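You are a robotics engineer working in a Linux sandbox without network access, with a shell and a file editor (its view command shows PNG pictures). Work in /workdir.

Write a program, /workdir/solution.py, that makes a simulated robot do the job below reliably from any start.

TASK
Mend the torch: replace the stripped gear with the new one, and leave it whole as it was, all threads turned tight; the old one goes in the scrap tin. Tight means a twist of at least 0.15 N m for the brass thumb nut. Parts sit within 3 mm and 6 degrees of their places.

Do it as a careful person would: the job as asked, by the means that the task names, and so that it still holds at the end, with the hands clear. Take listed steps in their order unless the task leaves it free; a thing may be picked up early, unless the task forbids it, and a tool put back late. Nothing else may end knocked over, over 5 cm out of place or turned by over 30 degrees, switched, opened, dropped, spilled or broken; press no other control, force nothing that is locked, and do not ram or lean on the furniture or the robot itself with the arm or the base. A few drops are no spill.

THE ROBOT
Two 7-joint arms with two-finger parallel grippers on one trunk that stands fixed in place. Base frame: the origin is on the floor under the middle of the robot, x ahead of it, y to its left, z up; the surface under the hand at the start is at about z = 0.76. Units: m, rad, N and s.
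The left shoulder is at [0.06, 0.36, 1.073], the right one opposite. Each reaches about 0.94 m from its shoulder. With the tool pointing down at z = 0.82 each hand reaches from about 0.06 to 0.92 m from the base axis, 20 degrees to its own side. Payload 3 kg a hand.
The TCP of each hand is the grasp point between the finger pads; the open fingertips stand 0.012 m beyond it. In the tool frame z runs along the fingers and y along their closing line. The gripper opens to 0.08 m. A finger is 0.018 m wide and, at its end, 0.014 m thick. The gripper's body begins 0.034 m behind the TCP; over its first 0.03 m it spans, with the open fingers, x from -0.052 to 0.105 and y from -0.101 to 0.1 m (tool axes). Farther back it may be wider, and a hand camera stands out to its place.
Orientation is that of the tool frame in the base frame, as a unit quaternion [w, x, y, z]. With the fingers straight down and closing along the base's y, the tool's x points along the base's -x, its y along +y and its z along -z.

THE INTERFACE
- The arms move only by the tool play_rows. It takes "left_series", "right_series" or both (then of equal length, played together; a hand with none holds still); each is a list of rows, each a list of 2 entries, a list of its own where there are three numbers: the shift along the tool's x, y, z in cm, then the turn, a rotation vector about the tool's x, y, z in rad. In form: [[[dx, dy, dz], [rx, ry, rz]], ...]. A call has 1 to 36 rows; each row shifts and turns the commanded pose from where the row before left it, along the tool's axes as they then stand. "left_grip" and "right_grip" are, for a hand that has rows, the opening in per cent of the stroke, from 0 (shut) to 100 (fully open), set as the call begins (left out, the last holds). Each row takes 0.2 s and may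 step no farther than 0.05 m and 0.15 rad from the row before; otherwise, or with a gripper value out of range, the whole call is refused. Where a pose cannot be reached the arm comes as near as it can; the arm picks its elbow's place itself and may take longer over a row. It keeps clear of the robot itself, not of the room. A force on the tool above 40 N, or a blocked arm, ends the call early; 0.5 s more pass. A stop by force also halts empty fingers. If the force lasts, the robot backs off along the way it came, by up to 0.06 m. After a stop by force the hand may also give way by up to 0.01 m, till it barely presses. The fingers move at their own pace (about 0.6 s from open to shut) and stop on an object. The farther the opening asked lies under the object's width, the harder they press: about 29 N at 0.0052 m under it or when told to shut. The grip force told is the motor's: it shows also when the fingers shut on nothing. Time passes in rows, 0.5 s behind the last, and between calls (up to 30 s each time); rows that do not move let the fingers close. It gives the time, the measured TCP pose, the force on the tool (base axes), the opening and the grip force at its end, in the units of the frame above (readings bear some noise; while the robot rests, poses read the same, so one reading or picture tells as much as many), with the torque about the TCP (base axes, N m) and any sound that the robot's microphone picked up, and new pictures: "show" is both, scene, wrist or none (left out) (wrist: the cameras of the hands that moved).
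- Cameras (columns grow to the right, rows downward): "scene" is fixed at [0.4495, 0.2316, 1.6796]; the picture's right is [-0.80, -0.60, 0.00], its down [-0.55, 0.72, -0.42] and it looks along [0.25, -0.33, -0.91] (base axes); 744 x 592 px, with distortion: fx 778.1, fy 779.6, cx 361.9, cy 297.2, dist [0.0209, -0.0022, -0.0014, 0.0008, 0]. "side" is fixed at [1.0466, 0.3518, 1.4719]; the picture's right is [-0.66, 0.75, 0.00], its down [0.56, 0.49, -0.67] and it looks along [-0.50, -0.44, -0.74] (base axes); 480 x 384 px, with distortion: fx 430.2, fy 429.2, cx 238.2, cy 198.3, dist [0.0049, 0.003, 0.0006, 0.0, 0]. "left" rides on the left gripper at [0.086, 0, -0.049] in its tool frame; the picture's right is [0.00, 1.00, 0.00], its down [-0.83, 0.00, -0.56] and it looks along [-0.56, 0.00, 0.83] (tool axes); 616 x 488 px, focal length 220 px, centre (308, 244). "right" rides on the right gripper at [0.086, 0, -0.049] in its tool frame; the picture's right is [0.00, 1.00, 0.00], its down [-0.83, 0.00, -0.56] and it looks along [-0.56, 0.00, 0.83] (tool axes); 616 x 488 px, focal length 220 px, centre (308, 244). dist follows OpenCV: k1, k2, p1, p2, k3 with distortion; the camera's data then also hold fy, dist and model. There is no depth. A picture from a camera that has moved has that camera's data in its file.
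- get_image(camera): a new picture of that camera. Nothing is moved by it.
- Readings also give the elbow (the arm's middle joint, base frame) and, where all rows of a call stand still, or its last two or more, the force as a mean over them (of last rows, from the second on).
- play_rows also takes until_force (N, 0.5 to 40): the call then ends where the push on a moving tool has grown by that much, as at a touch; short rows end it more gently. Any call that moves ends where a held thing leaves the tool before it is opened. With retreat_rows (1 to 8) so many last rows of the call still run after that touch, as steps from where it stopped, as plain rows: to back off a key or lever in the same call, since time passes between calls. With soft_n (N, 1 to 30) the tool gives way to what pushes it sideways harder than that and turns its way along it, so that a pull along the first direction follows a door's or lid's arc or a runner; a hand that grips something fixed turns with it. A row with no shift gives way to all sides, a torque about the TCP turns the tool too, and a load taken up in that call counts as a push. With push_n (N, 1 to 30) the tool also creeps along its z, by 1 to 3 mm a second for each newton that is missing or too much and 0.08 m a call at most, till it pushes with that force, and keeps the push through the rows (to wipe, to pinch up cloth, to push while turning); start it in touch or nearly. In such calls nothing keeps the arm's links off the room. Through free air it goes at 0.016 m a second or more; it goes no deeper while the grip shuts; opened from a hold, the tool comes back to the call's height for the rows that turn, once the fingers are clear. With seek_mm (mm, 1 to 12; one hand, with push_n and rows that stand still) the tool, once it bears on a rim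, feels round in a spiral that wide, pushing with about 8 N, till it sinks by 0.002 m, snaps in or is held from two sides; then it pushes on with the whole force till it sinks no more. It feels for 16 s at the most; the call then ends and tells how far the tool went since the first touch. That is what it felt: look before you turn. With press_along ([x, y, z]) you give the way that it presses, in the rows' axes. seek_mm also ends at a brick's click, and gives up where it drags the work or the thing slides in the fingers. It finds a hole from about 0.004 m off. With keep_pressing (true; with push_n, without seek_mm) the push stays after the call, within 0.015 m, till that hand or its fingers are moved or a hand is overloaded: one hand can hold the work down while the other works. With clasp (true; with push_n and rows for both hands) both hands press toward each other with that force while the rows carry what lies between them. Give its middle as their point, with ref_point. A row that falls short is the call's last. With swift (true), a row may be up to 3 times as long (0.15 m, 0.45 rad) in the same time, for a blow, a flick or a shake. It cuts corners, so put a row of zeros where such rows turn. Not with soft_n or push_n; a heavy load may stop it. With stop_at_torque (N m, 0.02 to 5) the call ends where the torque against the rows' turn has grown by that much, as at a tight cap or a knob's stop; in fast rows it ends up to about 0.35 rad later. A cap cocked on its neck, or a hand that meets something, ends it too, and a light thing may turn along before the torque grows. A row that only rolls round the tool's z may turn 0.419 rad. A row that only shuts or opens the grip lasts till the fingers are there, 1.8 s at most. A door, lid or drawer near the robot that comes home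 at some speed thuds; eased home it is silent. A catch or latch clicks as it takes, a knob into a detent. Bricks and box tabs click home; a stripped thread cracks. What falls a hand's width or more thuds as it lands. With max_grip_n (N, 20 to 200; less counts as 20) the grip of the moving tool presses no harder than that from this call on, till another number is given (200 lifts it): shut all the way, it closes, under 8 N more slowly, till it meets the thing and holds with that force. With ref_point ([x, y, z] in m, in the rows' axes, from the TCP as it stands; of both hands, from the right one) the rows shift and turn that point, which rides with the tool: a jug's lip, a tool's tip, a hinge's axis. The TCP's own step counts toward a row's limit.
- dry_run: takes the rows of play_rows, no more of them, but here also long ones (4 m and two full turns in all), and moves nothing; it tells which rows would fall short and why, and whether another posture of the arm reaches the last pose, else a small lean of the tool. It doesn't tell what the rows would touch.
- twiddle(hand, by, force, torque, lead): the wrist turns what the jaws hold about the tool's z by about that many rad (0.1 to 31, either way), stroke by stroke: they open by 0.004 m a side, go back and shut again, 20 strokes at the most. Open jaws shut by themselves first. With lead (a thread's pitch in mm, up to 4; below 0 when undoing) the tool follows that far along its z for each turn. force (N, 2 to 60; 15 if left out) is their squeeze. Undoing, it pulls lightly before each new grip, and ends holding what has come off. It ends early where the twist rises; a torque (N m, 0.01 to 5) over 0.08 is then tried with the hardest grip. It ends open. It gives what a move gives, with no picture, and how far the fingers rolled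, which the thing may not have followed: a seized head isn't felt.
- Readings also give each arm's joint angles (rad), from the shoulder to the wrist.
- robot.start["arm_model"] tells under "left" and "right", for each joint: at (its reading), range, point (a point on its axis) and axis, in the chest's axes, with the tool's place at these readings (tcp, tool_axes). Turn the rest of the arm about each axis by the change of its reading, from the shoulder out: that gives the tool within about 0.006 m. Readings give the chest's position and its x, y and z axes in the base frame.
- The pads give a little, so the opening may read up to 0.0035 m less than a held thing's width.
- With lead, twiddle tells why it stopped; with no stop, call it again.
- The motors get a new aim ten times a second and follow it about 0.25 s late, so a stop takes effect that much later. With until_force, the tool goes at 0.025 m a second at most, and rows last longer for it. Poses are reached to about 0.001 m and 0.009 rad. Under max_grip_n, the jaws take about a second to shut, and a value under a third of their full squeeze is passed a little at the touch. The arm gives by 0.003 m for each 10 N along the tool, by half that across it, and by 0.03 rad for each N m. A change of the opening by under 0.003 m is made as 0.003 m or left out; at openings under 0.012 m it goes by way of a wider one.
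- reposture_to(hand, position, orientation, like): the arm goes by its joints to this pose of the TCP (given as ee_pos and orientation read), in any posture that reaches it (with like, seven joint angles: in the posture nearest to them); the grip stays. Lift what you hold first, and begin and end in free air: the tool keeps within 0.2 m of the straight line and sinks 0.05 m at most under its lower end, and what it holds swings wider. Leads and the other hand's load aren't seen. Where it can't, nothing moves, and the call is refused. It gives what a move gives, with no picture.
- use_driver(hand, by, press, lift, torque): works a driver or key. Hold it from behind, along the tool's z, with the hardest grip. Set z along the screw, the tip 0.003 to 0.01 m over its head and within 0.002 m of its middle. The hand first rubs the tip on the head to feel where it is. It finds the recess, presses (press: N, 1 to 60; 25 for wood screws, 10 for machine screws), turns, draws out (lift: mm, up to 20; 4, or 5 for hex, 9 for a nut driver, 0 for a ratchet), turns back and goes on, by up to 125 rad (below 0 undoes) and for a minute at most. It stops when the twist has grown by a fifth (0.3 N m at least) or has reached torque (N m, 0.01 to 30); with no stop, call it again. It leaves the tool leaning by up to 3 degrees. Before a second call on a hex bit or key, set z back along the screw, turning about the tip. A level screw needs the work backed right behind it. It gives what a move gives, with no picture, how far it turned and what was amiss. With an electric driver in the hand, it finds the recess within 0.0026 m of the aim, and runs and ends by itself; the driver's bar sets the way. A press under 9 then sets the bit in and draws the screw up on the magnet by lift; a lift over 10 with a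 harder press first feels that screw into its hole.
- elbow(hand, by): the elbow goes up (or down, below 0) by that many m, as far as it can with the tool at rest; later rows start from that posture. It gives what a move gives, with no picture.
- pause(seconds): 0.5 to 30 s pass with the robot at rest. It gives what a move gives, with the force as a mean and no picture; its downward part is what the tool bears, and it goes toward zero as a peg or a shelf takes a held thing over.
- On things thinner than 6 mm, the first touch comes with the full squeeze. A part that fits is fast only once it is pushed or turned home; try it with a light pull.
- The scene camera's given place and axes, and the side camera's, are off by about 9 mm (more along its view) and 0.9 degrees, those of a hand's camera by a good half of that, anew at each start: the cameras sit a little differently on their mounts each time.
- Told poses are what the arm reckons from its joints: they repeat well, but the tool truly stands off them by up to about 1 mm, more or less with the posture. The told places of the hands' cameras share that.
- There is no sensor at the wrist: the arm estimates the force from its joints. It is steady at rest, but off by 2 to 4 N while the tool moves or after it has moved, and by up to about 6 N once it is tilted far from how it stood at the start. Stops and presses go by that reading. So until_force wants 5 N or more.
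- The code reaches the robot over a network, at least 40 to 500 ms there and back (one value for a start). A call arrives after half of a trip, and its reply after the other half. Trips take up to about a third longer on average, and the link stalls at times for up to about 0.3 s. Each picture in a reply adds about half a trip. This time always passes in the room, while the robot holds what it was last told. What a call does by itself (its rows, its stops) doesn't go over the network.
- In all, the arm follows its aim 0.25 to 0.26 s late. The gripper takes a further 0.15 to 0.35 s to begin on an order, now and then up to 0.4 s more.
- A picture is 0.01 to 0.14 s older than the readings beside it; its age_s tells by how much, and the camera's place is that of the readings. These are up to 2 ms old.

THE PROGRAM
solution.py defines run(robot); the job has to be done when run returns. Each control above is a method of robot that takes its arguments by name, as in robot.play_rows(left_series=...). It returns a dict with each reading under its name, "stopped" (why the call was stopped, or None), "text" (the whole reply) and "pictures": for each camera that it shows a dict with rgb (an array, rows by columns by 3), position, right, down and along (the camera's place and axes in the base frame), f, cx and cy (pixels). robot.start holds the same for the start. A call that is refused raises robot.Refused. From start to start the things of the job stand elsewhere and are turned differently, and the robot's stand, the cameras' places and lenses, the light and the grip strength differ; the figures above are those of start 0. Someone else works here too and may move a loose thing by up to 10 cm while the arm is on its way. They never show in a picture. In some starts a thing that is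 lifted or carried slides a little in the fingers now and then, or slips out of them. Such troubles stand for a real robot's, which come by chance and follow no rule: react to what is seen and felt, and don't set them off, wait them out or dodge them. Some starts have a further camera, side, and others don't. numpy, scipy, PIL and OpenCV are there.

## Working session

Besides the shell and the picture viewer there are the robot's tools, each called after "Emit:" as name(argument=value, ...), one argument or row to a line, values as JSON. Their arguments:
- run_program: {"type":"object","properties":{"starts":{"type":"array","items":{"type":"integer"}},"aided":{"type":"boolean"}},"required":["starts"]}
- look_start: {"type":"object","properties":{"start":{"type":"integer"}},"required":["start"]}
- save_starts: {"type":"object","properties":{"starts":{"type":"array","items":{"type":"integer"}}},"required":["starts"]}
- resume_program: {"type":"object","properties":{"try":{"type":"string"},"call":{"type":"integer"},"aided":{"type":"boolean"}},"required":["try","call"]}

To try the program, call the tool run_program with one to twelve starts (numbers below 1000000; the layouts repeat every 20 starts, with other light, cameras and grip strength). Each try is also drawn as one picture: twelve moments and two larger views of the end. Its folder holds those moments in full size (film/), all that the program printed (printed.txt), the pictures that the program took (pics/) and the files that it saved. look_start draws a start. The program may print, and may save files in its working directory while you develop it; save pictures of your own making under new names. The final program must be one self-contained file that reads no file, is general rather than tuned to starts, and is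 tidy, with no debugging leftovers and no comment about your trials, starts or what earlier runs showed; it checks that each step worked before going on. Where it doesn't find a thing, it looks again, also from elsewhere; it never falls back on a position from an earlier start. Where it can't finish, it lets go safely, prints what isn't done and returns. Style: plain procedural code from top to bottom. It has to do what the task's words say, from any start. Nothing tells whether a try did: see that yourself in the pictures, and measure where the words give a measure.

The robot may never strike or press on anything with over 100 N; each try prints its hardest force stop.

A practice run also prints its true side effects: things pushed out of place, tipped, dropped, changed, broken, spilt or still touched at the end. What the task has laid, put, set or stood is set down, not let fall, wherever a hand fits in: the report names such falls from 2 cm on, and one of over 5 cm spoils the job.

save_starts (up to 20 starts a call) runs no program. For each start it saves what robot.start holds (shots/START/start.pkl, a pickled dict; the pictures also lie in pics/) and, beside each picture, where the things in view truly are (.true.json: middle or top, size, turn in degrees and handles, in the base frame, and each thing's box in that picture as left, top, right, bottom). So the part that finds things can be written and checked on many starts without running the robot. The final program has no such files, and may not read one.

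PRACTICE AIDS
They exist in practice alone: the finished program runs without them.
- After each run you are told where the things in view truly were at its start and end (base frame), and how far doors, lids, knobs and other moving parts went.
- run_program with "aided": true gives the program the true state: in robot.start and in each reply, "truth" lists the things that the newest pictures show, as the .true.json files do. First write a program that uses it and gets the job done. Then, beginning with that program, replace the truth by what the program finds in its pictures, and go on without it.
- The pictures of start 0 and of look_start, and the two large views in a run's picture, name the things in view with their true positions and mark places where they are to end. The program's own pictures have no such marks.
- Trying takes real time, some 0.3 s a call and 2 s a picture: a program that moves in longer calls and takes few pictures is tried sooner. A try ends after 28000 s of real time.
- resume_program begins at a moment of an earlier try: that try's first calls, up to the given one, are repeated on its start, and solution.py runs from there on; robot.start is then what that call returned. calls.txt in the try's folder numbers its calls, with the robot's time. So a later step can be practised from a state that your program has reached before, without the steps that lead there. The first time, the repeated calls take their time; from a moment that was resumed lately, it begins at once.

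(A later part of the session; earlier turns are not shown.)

```bash
cd /workdir; python3 -c "
import json,glob
for i in range(20):
    d={}
    for f in glob.glob(f'shots/{i}/pics/*.true.json'):
        j=json.load(open(f))
        t=j if isinstance(j,list) else j.get('things',j)
        for o in t:
            d[(o['name'],str(o.get('middle',o.get('top'))))]=o
    print('==',i)
    for k,o in sorted(d.items()): print('  ',{a:b for a,b in o.items() if a!='box'})
"
```

```text
== 0
   {'name': 'brass thumb nut', 'centre': [0.737, -0.068, 0.818], 'size': [0.025, 0.024, 0.014], 'yaw': -77.0, 'tilt': 0, 'foot_top_z': [0.811, 0.825]}
   {'name': 'dial', 'centre': [0.92, 0.37, 0.808], 'moves': 'turns', 'axis': [0.0, 0.0, -1.0], 'pivot': [0.92, 0.37, 0.799], 'now': 0.0, 'shut_open': [0.0, 355.0]}
   {'name': 'leaflet', 'centre': [0.883, 0.051, 0.905], 'size': [0.42, 0.136, 0.29], 'yaw': -93.0, 'tilt': 0, 'foot_top_z': [0.76, 1.05]}
   {'name': 'new gear', 'centre': [0.607, 0.001, 0.769], 'size': [0.036, 0.036, 0.018], 'yaw': -3.0, 'tilt': 0, 'foot_top_z': [0.76, 0.778]}
   {'name': 'scrap', 'top': [0.673, -0.212, 0.764], 'size': [0.079, 0.064], 'yaw': -117.0}
   {'name': 'scrap tin', 'centre': [0.673, -0.212, 0.771], 'size': [0.085, 0.07, 0.022], 'yaw': -117.0, 'tilt': 0, 'foot_top_z': [0.76, 0.782]}
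   {'name': 'torch body', 'centre': [0.712, 0.036, 0.792], 'size': [0.239, 0.072, 0.064], 'yaw': -77.0, 'tilt': 0, 'foot_top_z': [0.76, 0.824]}
   {'name': 'torch cover', 'centre': [0.719, 0.01, 0.798], 'size': [0.185, 0.072, 0.052], 'yaw': -77.0, 'tilt': 0, 'foot_top_z': [0.772, 0.824]}
   {'name': 'torch crank', 'centre': [0.728, -0.031, 0.842], 'size': [0.051, 0.02, 0.032], 'yaw': -77.0, 'tilt': 0, 'foot_top_z': [0.826, 0.858]}
== 1
   {'name': 'brass thumb nut', 'centre': [0.808, 0.03, 0.818], 'size': [0.025, 0.024, 0.014], 'yaw': -92.0, 'tilt': 0, 'foot_top_z': [0.811, 0.825]}
   {'name': 'new gear', 'centre': [0.822, -0.119, 0.769], 'size': [0.036, 0.036, 0.018], 'yaw': -92.0, 'tilt': 0, 'foot_top_z': [0.76, 0.778]}
   {'name': 'scrap', 'top': [0.926, -0.14, 0.764], 'size': [0.079, 0.064], 'yaw': 49.0}
   {'name': 'scrap tin', 'centre': [0.926, -0.14, 0.771], 'size': [0.085, 0.07, 0.022], 'yaw': 49.0, 'tilt': 0, 'foot_top_z': [0.76, 0.782]}
   {'name': 'torch body', 'centre': [0.812, 0.137, 0.792], 'size': [0.239, 0.072, 0.064], 'yaw': -92.0, 'tilt': 0, 'foot_top_z': [0.76, 0.824]}
   {'name': 'torch cover', 'centre': [0.811, 0.11, 0.798], 'size': [0.185, 0.072, 0.052], 'yaw': -92.0, 'tilt': 0, 'foot_top_z': [0.772, 0.824]}
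   {'name': 'torch crank', 'centre': [0.809, 0.068, 0.842], 'size': [0.051, 0.02, 0.032], 'yaw': -92.0, 'tilt': 0, 'foot_top_z': [0.826, 0.858]}
== 2
   {'name': 'brass thumb nut', 'centre': [0.597, 0.095, 0.818], 'size': [0.025, 0.024, 0.014], 'yaw': -119.0, 'tilt': 0, 'foot_top_z': [0.811, 0.825]}
   {'name': 'dial', 'centre': [0.87, 0.47, 0.808], 'moves': 'turns', 'axis': [0.0, 0.0, -1.0], 'pivot': [0.87, 0.47, 0.799], 'now': 0.0, 'shut_open': [0.0, 355.0]}
   {'name': 'leaflet', 'centre': [0.831, 0.187, 0.905], 'size': [0.42, 0.136, 0.29], 'yaw': -89.0, 'tilt': 0, 'foot_top_z': [0.76, 1.05]}
   {'name': 'new gear', 'centre': [0.723, 0.025, 0.769], 'size': [0.036, 0.036, 0.018], 'yaw': -107.0, 'tilt': 0, 'foot_top_z': [0.76, 0.778]}
   {'name': 'scrap', 'top': [0.683, -0.077, 0.764], 'size': [0.079, 0.064], 'yaw': -73.0}
   {'name': 'scrap tin', 'centre': [0.683, -0.077, 0.771], 'size': [0.085, 0.07, 0.022], 'yaw': -73.0, 'tilt': 0, 'foot_top_z': [0.76, 0.782]}
   {'name': 'torch body', 'centre': [0.648, 0.189, 0.792], 'size': [0.239, 0.072, 0.064], 'yaw': -119.0, 'tilt': 0, 'foot_top_z': [0.76, 0.824]}
   {'name': 'torch cover', 'centre': [0.635, 0.165, 0.798], 'size': [0.185, 0.072, 0.052], 'yaw': -119.0, 'tilt': 0, 'foot_top_z': [0.772, 0.824]}
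   {'name': 'torch crank', 'centre': [0.615, 0.128, 0.842], 'size': [0.051, 0.02, 0.032], 'yaw': -119.0, 'tilt': 0, 'foot_top_z': [0.826, 0.858]}
== 3
   {'name': 'brass thumb nut', 'centre': [0.619, 0.07, 0.818], 'size': [0.025, 0.024, 0.014], 'yaw': -102.0, 'tilt': 0, 'foot_top_z': [0.811, 0.825]}
   {'name': 'dial', 'centre': [0.87, 0.47, 0.808], 'moves': 'turns', 'axis': [0.0, 0.0, -1.0], 'pivot': [0.87, 0.47, 0.799], 'now': 0.0, 'shut_open': [0.0, 355.0]}
   {'name': 'kitchen timer', 'centre': [0.87, 0.47, 0.777], 'size': [0.062, 0.062, 0.034], 'yaw': -110.0, 'tilt': 0, 'foot_top_z': [0.76, 0.794]}
   {'name': 'leaflet', 'centre': [0.816, 0.108, 0.905], 'size': [0.42, 0.136, 0.29], 'yaw': -88.0, 'tilt': 0, 'foot_top_z': [0.76, 1.05]}
   {'name': 'new gear', 'centre': [0.686, 0.003, 0.769], 'size': [0.036, 0.036, 0.018], 'yaw': -155.0, 'tilt': 0, 'foot_top_z': [0.76, 0.778]}
   {'name': 'scrap', 'top': [0.684, -0.121, 0.764], 'size': [0.079, 0.064], 'yaw': -79.0}
   {'name': 'scrap tin', 'centre': [0.684, -0.121, 0.771], 'size': [0.085, 0.07, 0.022], 'yaw': -79.0, 'tilt': 0, 'foot_top_z': [0.76, 0.782]}
   {'name': 'torch body', 'centre': [0.641, 0.174, 0.792], 'size': [0.239, 0.072, 0.064], 'yaw': -102.0, 'tilt': 0, 'foot_top_z': [0.76, 0.824]}
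   {'name': 'torch cover', 'centre': [0.635, 0.148, 0.798], 'size': [0.185, 0.072, 0.052], 'yaw': -102.0, 'tilt': 0, 'foot_top_z': [0.772, 0.824]}
   {'name': 'torch crank', 'centre': [0.627, 0.107, 0.842], 'size': [0.051, 0.02, 0.032], 'yaw': -102.0, 'tilt': 0, 'foot_top_z': [0.826, 0.858]}
== 4
   {'name': 'brass thumb nut', 'centre': [0.667, -0.025, 0.818], 'size': [0.025, 0.024, 0.014], 'yaw': -93.0, 'tilt': 0, 'foot_top_z': [0.811, 0.825]}
   {'name': 'leaflet', 'centre': [0.81, 0.053, 0.905], 'size': [0.42, 0.136, 0.29], 'yaw': -90.0, 'tilt': 0, 'foot_top_z': [0.76, 1.05]}
   {'name': 'new gear', 'centre': [0.669, -0.134, 0.769], 'size': [0.036, 0.036, 0.018], 'yaw': -86.0, 'tilt': 0, 'foot_top_z': [0.76, 0.778]}
   {'name': 'scrap', 'top': [0.679, -0.259, 0.764], 'size': [0.079, 0.064], 'yaw': -159.0}
   {'name': 'scrap tin', 'centre': [0.679, -0.259, 0.771], 'size': [0.085, 0.07, 0.022], 'yaw': -159.0, 'tilt': 0, 'foot_top_z': [0.76, 0.782]}
   {'name': 'torch body', 'centre': [0.673, 0.082, 0.792], 'size': [0.239, 0.072, 0.064], 'yaw': -93.0, 'tilt': 0, 'foot_top_z': [0.76, 0.824]}
   {'name': 'torch cover', 'centre': [0.671, 0.055, 0.798], 'size': [0.185, 0.072, 0.052], 'yaw': -93.0, 'tilt': 0, 'foot_top_z': [0.772, 0.824]}
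   {'name': 'torch crank', 'centre': [0.669, 0.013, 0.842], 'size': [0.051, 0.02, 0.032], 'yaw': -93.0, 'tilt': 0, 'foot_top_z': [0.826, 0.858]}
== 5
   {'name': 'brass thumb nut', 'centre': [0.691, 0.067, 0.818], 'size': [0.025, 0.024, 0.014], 'yaw': -69.0, 'tilt': 0, 'foot_top_z': [0.811, 0.825]}
   {'name': 'leaflet', 'centre': [0.819, 0.239, 0.905], 'size': [0.42, 0.136, 0.29], 'yaw': -90.0, 'tilt': 0, 'foot_top_z': [0.76, 1.05]}
   {'name': 'new gear', 'centre': [0.594, -0.044, 0.769], 'size': [0.036, 0.036, 0.018], 'yaw': -79.0, 'tilt': 0, 'foot_top_z': [0.76, 0.778]}
   {'name': 'scrap', 'top': [0.728, -0.044, 0.764], 'size': [0.079, 0.064], 'yaw': -128.0}
   {'name': 'scrap tin', 'centre': [0.728, -0.044, 0.771], 'size': [0.085, 0.07, 0.022], 'yaw': -128.0, 'tilt': 0, 'foot_top_z': [0.76, 0.782]}
   {'name': 'table candle drawer', 'centre': [0.722, -0.29, 0.683], 'handles': [[0.588, -0.29, 0.69]], 'moves': 'slides', 'axis': [-1.0, 0.0, 0.0], 'now': 0.0, 'shut_open': [0.0, 0.16]}
   {'name': 'torch body', 'centre': [0.653, 0.167, 0.792], 'size': [0.239, 0.072, 0.064], 'yaw': -69.0, 'tilt': 0, 'foot_top_z': [0.76, 0.824]}
   {'name': 'torch cover', 'centre': [0.662, 0.141, 0.798], 'size': [0.185, 0.072, 0.052], 'yaw': -69.0, 'tilt': 0, 'foot_top_z': [0.772, 0.824]}
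   {'name': 'torch crank', 'centre': [0.678, 0.102, 0.842], 'size': [0.051, 0.02, 0.032], 'yaw': -69.0, 'tilt': 0, 'foot_top_z': [0.826, 0.858]}
== 6
   {'name': 'brass thumb nut', 'centre': [0.679, 0.145, 0.818], 'size': [0.025, 0.024, 0.014], 'yaw': -103.0, 'tilt': 0, 'foot_top_z': [0.811, 0.825]}
   {'name': 'leaflet', 'centre': [0.889, 0.045, 0.905], 'size': [0.42, 0.136, 0.29], 'yaw': -93.0, 'tilt': 0, 'foot_top_z': [0.76, 1.05]}
   {'name': 'new gear', 'centre': [0.657, -0.022, 0.769], 'size': [0.036, 0.036, 0.018], 'yaw': 133.0, 'tilt': 0, 'foot_top_z': [0.76, 0.778]}
   {'name': 'scrap', 'top': [0.656, -0.154, 0.764], 'size': [0.079, 0.064], 'yaw': -121.0}
   {'name': 'scrap tin', 'centre': [0.656, -0.154, 0.771], 'size': [0.085, 0.07, 0.022], 'yaw': -121.0, 'tilt': 0, 'foot_top_z': [0.76, 0.782]}
   {'name': 'torch body', 'centre': [0.703, 0.248, 0.792], 'size': [0.239, 0.072, 0.064], 'yaw': -103.0, 'tilt': 0, 'foot_top_z': [0.76, 0.824]}
   {'name': 'torch cover', 'centre': [0.697, 0.222, 0.798], 'size': [0.185, 0.072, 0.052], 'yaw': -103.0, 'tilt': 0, 'foot_top_z': [0.772, 0.824]}
   {'name': 'torch crank', 'centre': [0.688, 0.181, 0.842], 'size': [0.051, 0.02, 0.032], 'yaw': -103.0, 'tilt': 0, 'foot_top_z': [0.826, 0.858]}
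== 7
   {'name': 'brass thumb nut', 'centre': [0.628, 0.214, 0.818], 'size': [0.025, 0.024, 0.014], 'yaw': -107.0, 'tilt': 0, 'foot_top_z': [0.811, 0.825]}
   {'name': 'leaflet', 'centre': [0.827, 0.19, 0.905], 'size': [0.42, 0.136, 0.29], 'yaw': -90.0, 'tilt': 0, 'foot_top_z': [0.76, 1.05]}
   {'name': 'new gear', 'centre': [0.623, -0.073, 0.769], 'size': [0.036, 0.036, 0.018], 'yaw': 69.0, 'tilt': 0, 'foot_top_z': [0.76, 0.778]}
   {'name': 'scrap', 'top': [0.636, 0.107, 0.764], 'size': [0.079, 0.064], 'yaw': 85.0}
   {'name': 'scrap tin', 'centre': [0.636, 0.107, 0.771], 'size': [0.085, 0.07, 0.022], 'yaw': 85.0, 'tilt': 0, 'foot_top_z': [0.76, 0.782]}
   {'name': 'torch body', 'centre': [0.66, 0.316, 0.792], 'size': [0.239, 0.072, 0.064], 'yaw': -107.0, 'tilt': 0, 'foot_top_z': [0.76, 0.824]}
   {'name': 'torch cover', 'centre': [0.652, 0.29, 0.798], 'size': [0.185, 0.072, 0.052], 'yaw': -107.0, 'tilt': 0, 'foot_top_z': [0.772, 0.824]}
   {'name': 'torch crank', 'centre': [0.639, 0.25, 0.842], 'size': [0.051, 0.02, 0.032], 'yaw': -107.0, 'tilt': 0, 'foot_top_z': [0.826, 0.858]}
== 8
   {'name': 'brass thumb nut', 'centre': [0.716, 0.212, 0.818], 'size': [0.025, 0.024, 0.014], 'yaw': -87.0, 'tilt': 0, 'foot_top_z': [0.811, 0.825]}
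   {'name': 'new gear', 'centre': [0.671, 0.011, 0.769], 'size': [0.036, 0.036, 0.018], 'yaw': -133.0, 'tilt': 0, 'foot_top_z': [0.76, 0.778]}
   {'name': 'scrap', 'top': [0.746, -0.09, 0.764], 'size': [0.079, 0.064], 'yaw': 101.0}
   {'name': 'scrap tin', 'centre': [0.746, -0.09, 0.771], 'size': [0.085, 0.07, 0.022], 'yaw': 101.0, 'tilt': 0, 'foot_top_z': [0.76, 0.782]}
   {'name': 'torch body', 'centre': [0.711, 0.318, 0.792], 'size': [0.239, 0.072, 0.064], 'yaw': -87.0, 'tilt': 0, 'foot_top_z': [0.76, 0.824]}
   {'name': 'torch cover', 'centre': [0.712, 0.291, 0.798], 'size': [0.185, 0.072, 0.052], 'yaw': -87.0, 'tilt': 0, 'foot_top_z': [0.772, 0.824]}
   {'name': 'torch crank', 'centre': [0.715, 0.249, 0.842], 'size': [0.051, 0.02, 0.032], 'yaw': -87.0, 'tilt': 0, 'foot_top_z': [0.826, 0.858]}
== 9
   {'name': 'brass thumb nut', 'centre': [0.76, 0.048, 0.818], 'size': [0.025, 0.024, 0.014], 'yaw': -96.0, 'tilt': 0, 'foot_top_z': [0.811, 0.825]}
   {'name': 'new gear', 'centre': [0.68, 0.056, 0.769], 'size': [0.036, 0.036, 0.018], 'yaw': 138.0, 'tilt': 0, 'foot_top_z': [0.76, 0.778]}
   {'name': 'scrap', 'top': [0.792, -0.049, 0.764], 'size': [0.079, 0.064], 'yaw': -104.0}
   {'name': 'scrap tin', 'centre': [0.792, -0.049, 0.771], 'size': [0.085, 0.07, 0.022], 'yaw': -104.0, 'tilt': 0, 'foot_top_z': [0.76, 0.782]}
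   {'name': 'torch body', 'centre': [0.771, 0.154, 0.792], 'size': [0.239, 0.072, 0.064], 'yaw': -96.0, 'tilt': 0, 'foot_top_z': [0.76, 0.824]}
   {'name': 'torch cover', 'centre': [0.768, 0.127, 0.798], 'size': [0.185, 0.072, 0.052], 'yaw': -96.0, 'tilt': 0, 'foot_top_z': [0.772, 0.824]}
   {'name': 'torch crank', 'centre': [0.764, 0.085, 0.842], 'size': [0.051, 0.02, 0.032], 'yaw': -96.0, 'tilt': 0, 'foot_top_z': [0.826, 0.858]}
== 10
   {'name': 'brass thumb nut', 'centre': [0.707, 0.166, 0.818], 'size': [0.025, 0.024, 0.014], 'yaw': -53.0, 'tilt': 0, 'foot_top_z': [0.811, 0.825]}
   {'name': 'leaflet', 'centre': [0.841, 0.115, 0.905], 'size': [0.42, 0.136, 0.29], 'yaw': -92.0, 'tilt': 0, 'foot_top_z': [0.76, 1.05]}
   {'name': 'new gear', 'centre': [0.696, 0.083, 0.769], 'size': [0.036, 0.036, 0.018], 'yaw': 149.0, 'tilt': 0, 'foot_top_z': [0.76, 0.778]}
   {'name': 'scrap', 'top': [0.646, -0.179, 0.764], 'size': [0.079, 0.064], 'yaw': 0.0}
   {'name': 'scrap tin', 'centre': [0.646, -0.179, 0.771], 'size': [0.085, 0.07, 0.022], 'yaw': 0.0, 'tilt': 0, 'foot_top_z': [0.76, 0.782]}
   {'name': 'table spoon drawer', 'centre': [0.722, 0.09, 0.683], 'handles': [[0.588, 0.09, 0.69]], 'moves': 'slides', 'axis': [-1.0, 0.0, 0.0], 'now': 0.0, 'shut_open': [0.0, 0.16]}
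   {'name': 'torch body', 'centre': [0.643, 0.251, 0.792], 'size': [0.239, 0.072, 0.064], 'yaw': -53.0, 'tilt': 0, 'foot_top_z': [0.76, 0.824]}
   {'name': 'torch cover', 'centre': [0.659, 0.23, 0.798], 'size': [0.185, 0.072, 0.052], 'yaw': -53.0, 'tilt': 0, 'foot_top_z': [0.772, 0.824]}
   {'name': 'torch crank', 'centre': [0.684, 0.196, 0.842], 'size': [0.051, 0.02, 0.032], 'yaw': -53.0, 'tilt': 0, 'foot_top_z': [0.826, 0.858]}
== 11
   {'name': 'brass thumb nut', 'centre': [0.707, 0.055, 0.818], 'size': [0.025, 0.024, 0.014], 'yaw': -68.0, 'tilt': 0, 'foot_top_z': [0.811, 0.825]}
   {'name': 'leaflet', 'centre': [0.841, 0.111, 0.905], 'size': [0.42, 0.136, 0.29], 'yaw': -91.0, 'tilt': 0, 'foot_top_z': [0.76, 1.05]}
   {'name': 'new gear', 'centre': [0.694, -0.015, 0.769], 'size': [0.036, 0.036, 0.018], 'yaw': -123.0, 'tilt': 0, 'foot_top_z': [0.76, 0.778]}
   {'name': 'pepper mill', 'centre': [0.97, -0.15, 0.85], 'size': [0.056, 0.056, 0.18], 'yaw': 90.0, 'tilt': 0, 'foot_top_z': [0.76, 0.94]}
   {'name': 'scrap', 'top': [0.729, -0.18, 0.764], 'size': [0.079, 0.064], 'yaw': -56.0}
   {'name': 'scrap tin', 'centre': [0.729, -0.18, 0.771], 'size': [0.085, 0.07, 0.022], 'yaw': -56.0, 'tilt': 0, 'foot_top_z': [0.76, 0.782]}
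   {'name': 'torch body', 'centre': [0.666, 0.153, 0.792], 'size': [0.239, 0.072, 0.064], 'yaw': -68.0, 'tilt': 0, 'foot_top_z': [0.76, 0.824]}
   {'name': 'torch cover', 'centre': [0.677, 0.128, 0.798], 'size': [0.185, 0.072, 0.052], 'yaw': -68.0, 'tilt': 0, 'foot_top_z': [0.772, 0.824]}
   {'name': 'torch crank', 'centre': [0.692, 0.09, 0.842], 'size': [0.051, 0.02, 0.032], 'yaw': -68.0, 'tilt': 0, 'foot_top_z': [0.826, 0.858]}
== 12
   {'name': 'brass thumb nut', 'centre': [0.661, 0.02, 0.818], 'size': [0.025, 0.024, 0.014], 'yaw': -108.0, 'tilt': 0, 'foot_top_z': [0.811, 0.825]}
   {'name': 'dial', 'centre': [0.92, 0.32, 0.808], 'moves': 'turns', 'axis': [0.0, 0.0, -1.0], 'pivot': [0.92, 0.32, 0.799], 'now': 0.0, 'shut_open': [0.0, 355.0]}
   {'name': 'kitchen timer', 'centre': [0.92, 0.32, 0.777], 'size': [0.062, 0.062, 0.034], 'yaw': -110.0, 'tilt': 0, 'foot_top_z': [0.76, 0.794]}
   {'name': 'leaflet', 'centre': [0.879, 0.014, 0.905], 'size': [0.42, 0.136, 0.29], 'yaw': -92.0, 'tilt': 0, 'foot_top_z': [0.76, 1.05]}
   {'name': 'new gear', 'centre': [0.764, -0.094, 0.769], 'size': [0.036, 0.036, 0.018], 'yaw': 109.0, 'tilt': 0, 'foot_top_z': [0.76, 0.778]}
   {'name': 'pepper mill', 'centre': [1.02, -0.25, 0.85], 'size': [0.056, 0.056, 0.18], 'yaw': 90.0, 'tilt': 0, 'foot_top_z': [0.76, 0.94]}
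   {'name': 'scrap', 'top': [0.679, -0.134, 0.764], 'size': [0.079, 0.064], 'yaw': 102.0}
   {'name': 'scrap tin', 'centre': [0.679, -0.134, 0.771], 'size': [0.085, 0.07, 0.022], 'yaw': 102.0, 'tilt': 0, 'foot_top_z': [0.76, 0.782]}
   {'name': 'torch body', 'centre': [0.694, 0.122, 0.792], 'size': [0.239, 0.072, 0.064], 'yaw': -108.0, 'tilt': 0, 'foot_top_z': [0.76, 0.824]}
   {'name': 'torch cover', 'centre': [0.686, 0.096, 0.798], 'size': [0.185, 0.072, 0.052], 'yaw': -108.0, 'tilt': 0, 'foot_top_z': [0.772, 0.824]}
   {'name': 'torch crank', 'centre': [0.673, 0.056, 0.842], 'size': [0.051, 0.02, 0.032], 'yaw': -108.0, 'tilt': 0, 'foot_top_z': [0.826, 0.858]}
== 13
   {'name': 'brass thumb nut', 'centre': [0.607, 0.064, 0.818], 'size': [0.025, 0.024, 0.014], 'yaw': -105.0, 'tilt': 0, 'foot_top_z': [0.811, 0.825]}
   {'name': 'leaflet', 'centre': [0.835, 0.141, 0.905], 'size': [0.42, 0.136, 0.29], 'yaw': -93.0, 'tilt': 0, 'foot_top_z': [0.76, 1.05]}
   {'name': 'new gear', 'centre': [0.69, -0.068, 0.769], 'size': [0.036, 0.036, 0.018], 'yaw': -95.0, 'tilt': 0, 'foot_top_z': [0.76, 0.778]}
   {'name': 'pepper mill', 'centre': [0.97, -0.15, 0.85], 'size': [0.056, 0.056, 0.18], 'yaw': 90.0, 'tilt': 0, 'foot_top_z': [0.76, 0.94]}
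   {'name': 'salt shaker', 'centre': [0.99, -0.07, 0.804], 'size': [0.042, 0.042, 0.088], 'yaw': 90.0, 'tilt': 0, 'foot_top_z': [0.76, 0.848]}
   {'name': 'scrap', 'top': [0.619, -0.167, 0.764], 'size': [0.079, 0.064], 'yaw': 101.0}
   {'name': 'scrap tin', 'centre': [0.619, -0.167, 0.771], 'size': [0.085, 0.07, 0.022], 'yaw': 101.0, 'tilt': 0, 'foot_top_z': [0.76, 0.782]}
   {'name': 'torch body', 'centre': [0.636, 0.166, 0.792], 'size': [0.239, 0.072, 0.064], 'yaw': -105.0, 'tilt': 0, 'foot_top_z': [0.76, 0.824]}
   {'name': 'torch cover', 'centre': [0.629, 0.14, 0.798], 'size': [0.185, 0.072, 0.052], 'yaw': -105.0, 'tilt': 0, 'foot_top_z': [0.772, 0.824]}
   {'name': 'torch crank', 'centre': [0.617, 0.1, 0.842], 'size': [0.051, 0.02, 0.032], 'yaw': -105.0, 'tilt': 0, 'foot_top_z': [0.826, 0.858]}
== 14
   {'name': 'brass thumb nut', 'centre': [0.774, 0.159, 0.818], 'size': [0.025, 0.024, 0.014], 'yaw': -91.0, 'tilt': 0, 'foot_top_z': [0.811, 0.825]}
   {'name': 'new gear', 'centre': [0.813, 0.1, 0.769], 'size': [0.036, 0.036, 0.018], 'yaw': -51.0, 'tilt': 0, 'foot_top_z': [0.76, 0.778]}
   {'name': 'scrap', 'top': [0.878, -0.039, 0.764], 'size': [0.079, 0.064], 'yaw': 10.0}
   {'name': 'scrap tin', 'centre': [0.878, -0.039, 0.771], 'size': [0.085, 0.07, 0.022], 'yaw': 10.0, 'tilt': 0, 'foot_top_z': [0.76, 0.782]}
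   {'name': 'torch body', 'centre': [0.775, 0.265, 0.792], 'size': [0.239, 0.072, 0.064], 'yaw': -91.0, 'tilt': 0, 'foot_top_z': [0.76, 0.824]}
   {'name': 'torch cover', 'centre': [0.775, 0.238, 0.798], 'size': [0.185, 0.072, 0.052], 'yaw': -91.0, 'tilt': 0, 'foot_top_z': [0.772, 0.824]}
   {'name': 'torch crank', 'centre': [0.775, 0.196, 0.842], 'size': [0.051, 0.02, 0.032], 'yaw': -91.0, 'tilt': 0, 'foot_top_z': [0.826, 0.858]}
== 15
   {'name': 'brass thumb nut', 'centre': [0.782, 0.052, 0.818], 'size': [0.025, 0.024, 0.014], 'yaw': -95.0, 'tilt': 0, 'foot_top_z': [0.811, 0.825]}
   {'name': 'leaflet', 'centre': [0.94, 0.202, 0.905], 'size': [0.42, 0.136, 0.29], 'yaw': -92.0, 'tilt': 0, 'foot_top_z': [0.76, 1.05]}
   {'name': 'new gear', 'centre': [0.704, 0.106, 0.769], 'size': [0.036, 0.036, 0.018], 'yaw': 151.0, 'tilt': 0, 'foot_top_z': [0.76, 0.778]}
   {'name': 'pepper mill', 'centre': [1.07, -0.1, 0.85], 'size': [0.056, 0.056, 0.18], 'yaw': 90.0, 'tilt': 0, 'foot_top_z': [0.76, 0.94]}
   {'name': 'scrap', 'top': [0.842, -0.078, 0.764], 'size': [0.079, 0.064], 'yaw': 18.0}
   {'name': 'scrap tin', 'centre': [0.842, -0.078, 0.771], 'size': [0.085, 0.07, 0.022], 'yaw': 18.0, 'tilt': 0, 'foot_top_z': [0.76, 0.782]}
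   {'name': 'torch body', 'centre': [0.791, 0.158, 0.792], 'size': [0.239, 0.072, 0.064], 'yaw': -95.0, 'tilt': 0, 'foot_top_z': [0.76, 0.824]}
   {'name': 'torch cover', 'centre': [0.789, 0.131, 0.798], 'size': [0.185, 0.072, 0.052], 'yaw': -95.0, 'tilt': 0, 'foot_top_z': [0.772, 0.824]}
   {'name': 'torch crank', 'centre': [0.785, 0.089, 0.842], 'size': [0.051, 0.02, 0.032], 'yaw': -95.0, 'tilt': 0, 'foot_top_z': [0.826, 0.858]}
== 16
   {'name': 'brass thumb nut', 'centre': [0.758, 0.047, 0.818], 'size': [0.025, 0.024, 0.014], 'yaw': -103.0, 'tilt': 0, 'foot_top_z': [0.811, 0.825]}
   {'name': 'new gear', 'centre': [0.793, -0.051, 0.769], 'size': [0.036, 0.036, 0.018], 'yaw': 42.0, 'tilt': 0, 'foot_top_z': [0.76, 0.778]}
   {'name': 'scrap', 'top': [0.809, -0.158, 0.764], 'size': [0.079, 0.064], 'yaw': -171.0}
   {'name': 'scrap tin', 'centre': [0.809, -0.158, 0.771], 'size': [0.085, 0.07, 0.022], 'yaw': -171.0, 'tilt': 0, 'foot_top_z': [0.76, 0.782]}
   {'name': 'torch body', 'centre': [0.782, 0.15, 0.792], 'size': [0.239, 0.072, 0.064], 'yaw': -103.0, 'tilt': 0, 'foot_top_z': [0.76, 0.824]}
   {'name': 'torch cover', 'centre': [0.776, 0.124, 0.798], 'size': [0.185, 0.072, 0.052], 'yaw': -103.0, 'tilt': 0, 'foot_top_z': [0.772, 0.824]}
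   {'name': 'torch crank', 'centre': [0.766, 0.083, 0.842], 'size': [0.051, 0.02, 0.032], 'yaw': -103.0, 'tilt': 0, 'foot_top_z': [0.826, 0.858]}
== 17
   {'name': 'brass thumb nut', 'centre': [0.607, 0.044, 0.818], 'size': [0.025, 0.024, 0.014], 'yaw': -87.0, 'tilt': 0, 'foot_top_z': [0.811, 0.825]}
   {'name': 'dial', 'centre': [0.87, 0.42, 0.808], 'moves': 'turns', 'axis': [0.0, 0.0, -1.0], 'pivot': [0.87, 0.42, 0.799], 'now': 0.0, 'shut_open': [0.0, 355.0]}
   {'name': 'leaflet', 'centre': [0.739, 0.21, 0.905], 'size': [0.42, 0.136, 0.29], 'yaw': -92.0, 'tilt': 0, 'foot_top_z': [0.76, 1.05]}
   {'name': 'new gear', 'centre': [0.75, -0.086, 0.769], 'size': [0.036, 0.036, 0.018], 'yaw': -98.0, 'tilt': 0, 'foot_top_z': [0.76, 0.778]}
   {'name': 'scrap', 'top': [0.733, -0.188, 0.764], 'size': [0.079, 0.064], 'yaw': -105.0}
   {'name': 'scrap tin', 'centre': [0.733, -0.188, 0.771], 'size': [0.085, 0.07, 0.022], 'yaw': -105.0, 'tilt': 0, 'foot_top_z': [0.76, 0.782]}
   {'name': 'torch body', 'centre': [0.601, 0.15, 0.792], 'size': [0.239, 0.072, 0.064], 'yaw': -87.0, 'tilt': 0, 'foot_top_z': [0.76, 0.824]}
   {'name': 'torch cover', 'centre': [0.602, 0.123, 0.798], 'size': [0.185, 0.072, 0.052], 'yaw': -87.0, 'tilt': 0, 'foot_top_z': [0.772, 0.824]}
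   {'name': 'torch crank', 'centre': [0.605, 0.081, 0.842], 'size': [0.051, 0.02, 0.032], 'yaw': -87.0, 'tilt': 0, 'foot_top_z': [0.826, 0.858]}
== 18
   {'name': 'brass thumb nut', 'centre': [0.713, -0.013, 0.818], 'size': [0.025, 0.024, 0.014], 'yaw': -114.0, 'tilt': 0, 'foot_top_z': [0.811, 0.825]}
   {'name': 'leaflet', 'centre': [0.944, 0.007, 0.905], 'size': [0.42, 0.136, 0.29], 'yaw': -91.0, 'tilt': 0, 'foot_top_z': [0.76, 1.05]}
   {'name': 'new gear', 'centre': [0.755, -0.131, 0.769], 'size': [0.036, 0.036, 0.018], 'yaw': -90.0, 'tilt': 0, 'foot_top_z': [0.76, 0.778]}
   {'name': 'scrap', 'top': [0.846, -0.28, 0.764], 'size': [0.079, 0.064], 'yaw': 162.0}
   {'name': 'scrap tin', 'centre': [0.846, -0.28, 0.771], 'size': [0.085, 0.07, 0.022], 'yaw': 162.0, 'tilt': 0, 'foot_top_z': [0.76, 0.782]}
   {'name': 'torch body', 'centre': [0.756, 0.085, 0.792], 'size': [0.239, 0.072, 0.064], 'yaw': -114.0, 'tilt': 0, 'foot_top_z': [0.76, 0.824]}
   {'name': 'torch cover', 'centre': [0.745, 0.06, 0.798], 'size': [0.185, 0.072, 0.052], 'yaw': -114.0, 'tilt': 0, 'foot_top_z': [0.772, 0.824]}
   {'name': 'torch crank', 'centre': [0.728, 0.022, 0.842], 'size': [0.051, 0.02, 0.032], 'yaw': -114.0, 'tilt': 0, 'foot_top_z': [0.826, 0.858]}
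== 19
   {'name': 'brass thumb nut', 'centre': [0.796, 0.19, 0.818], 'size': [0.025, 0.024, 0.014], 'yaw': -96.0, 'tilt': 0, 'foot_top_z': [0.811, 0.825]}
   {'name': 'leaflet', 'centre': [0.96, 0.099, 0.905], 'size': [0.42, 0.136, 0.29], 'yaw': -93.0, 'tilt': 0, 'foot_top_z': [0.76, 1.05]}
   {'name': 'new gear', 'centre': [0.769, -0.047, 0.769], 'size': [0.036, 0.036, 0.018], 'yaw': 42.0, 'tilt': 0, 'foot_top_z': [0.76, 0.778]}
   {'name': 'scrap', 'top': [0.811, 0.089, 0.764], 'size': [0.079, 0.064], 'yaw': 111.0}
   {'name': 'scrap tin', 'centre': [0.811, 0.089, 0.771], 'size': [0.085, 0.07, 0.022], 'yaw': 111.0, 'tilt': 0, 'foot_top_z': [0.76, 0.782]}
   {'name': 'torch body', 'centre': [0.807, 0.295, 0.792], 'size': [0.239, 0.072, 0.064], 'yaw': -96.0, 'tilt': 0, 'foot_top_z': [0.76, 0.824]}
   {'name': 'torch cover', 'centre': [0.805, 0.269, 0.798], 'size': [0.185, 0.072, 0.052], 'yaw': -96.0, 'tilt': 0, 'foot_top_z': [0.772, 0.824]}
   {'name': 'torch crank', 'centre': [0.8, 0.227, 0.842], 'size': [0.051, 0.02, 0.032], 'yaw': -96.0, 'tilt': 0, 'foot_top_z': [0.826, 0.858]}
```

```bash
cd /workdir; mkdir -p v; python3 -c "
from PIL import Image
import os
for cam in ['scene','left','right']:
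  for k in range(0,20,10):
    ims=[Image.open(f'shots/{i}/pics/000_{cam}.png') for i in range(k,k+10)]
    W=Image.new('RGB',(500*4,400*3))
    for j,im in enumerate(ims): W.paste(im.resize((500,400)),(500*(j%4),400*(j//4)))
    W.save(f'v/m_{cam}{k}.png')
im=Image.open('shots/0/pics/000_scene.png'); im.crop((0,40,420,460)).resize((1680,1680),Image.LANCZOS).save('v/a.png')
"
```

```text
(no output)
```

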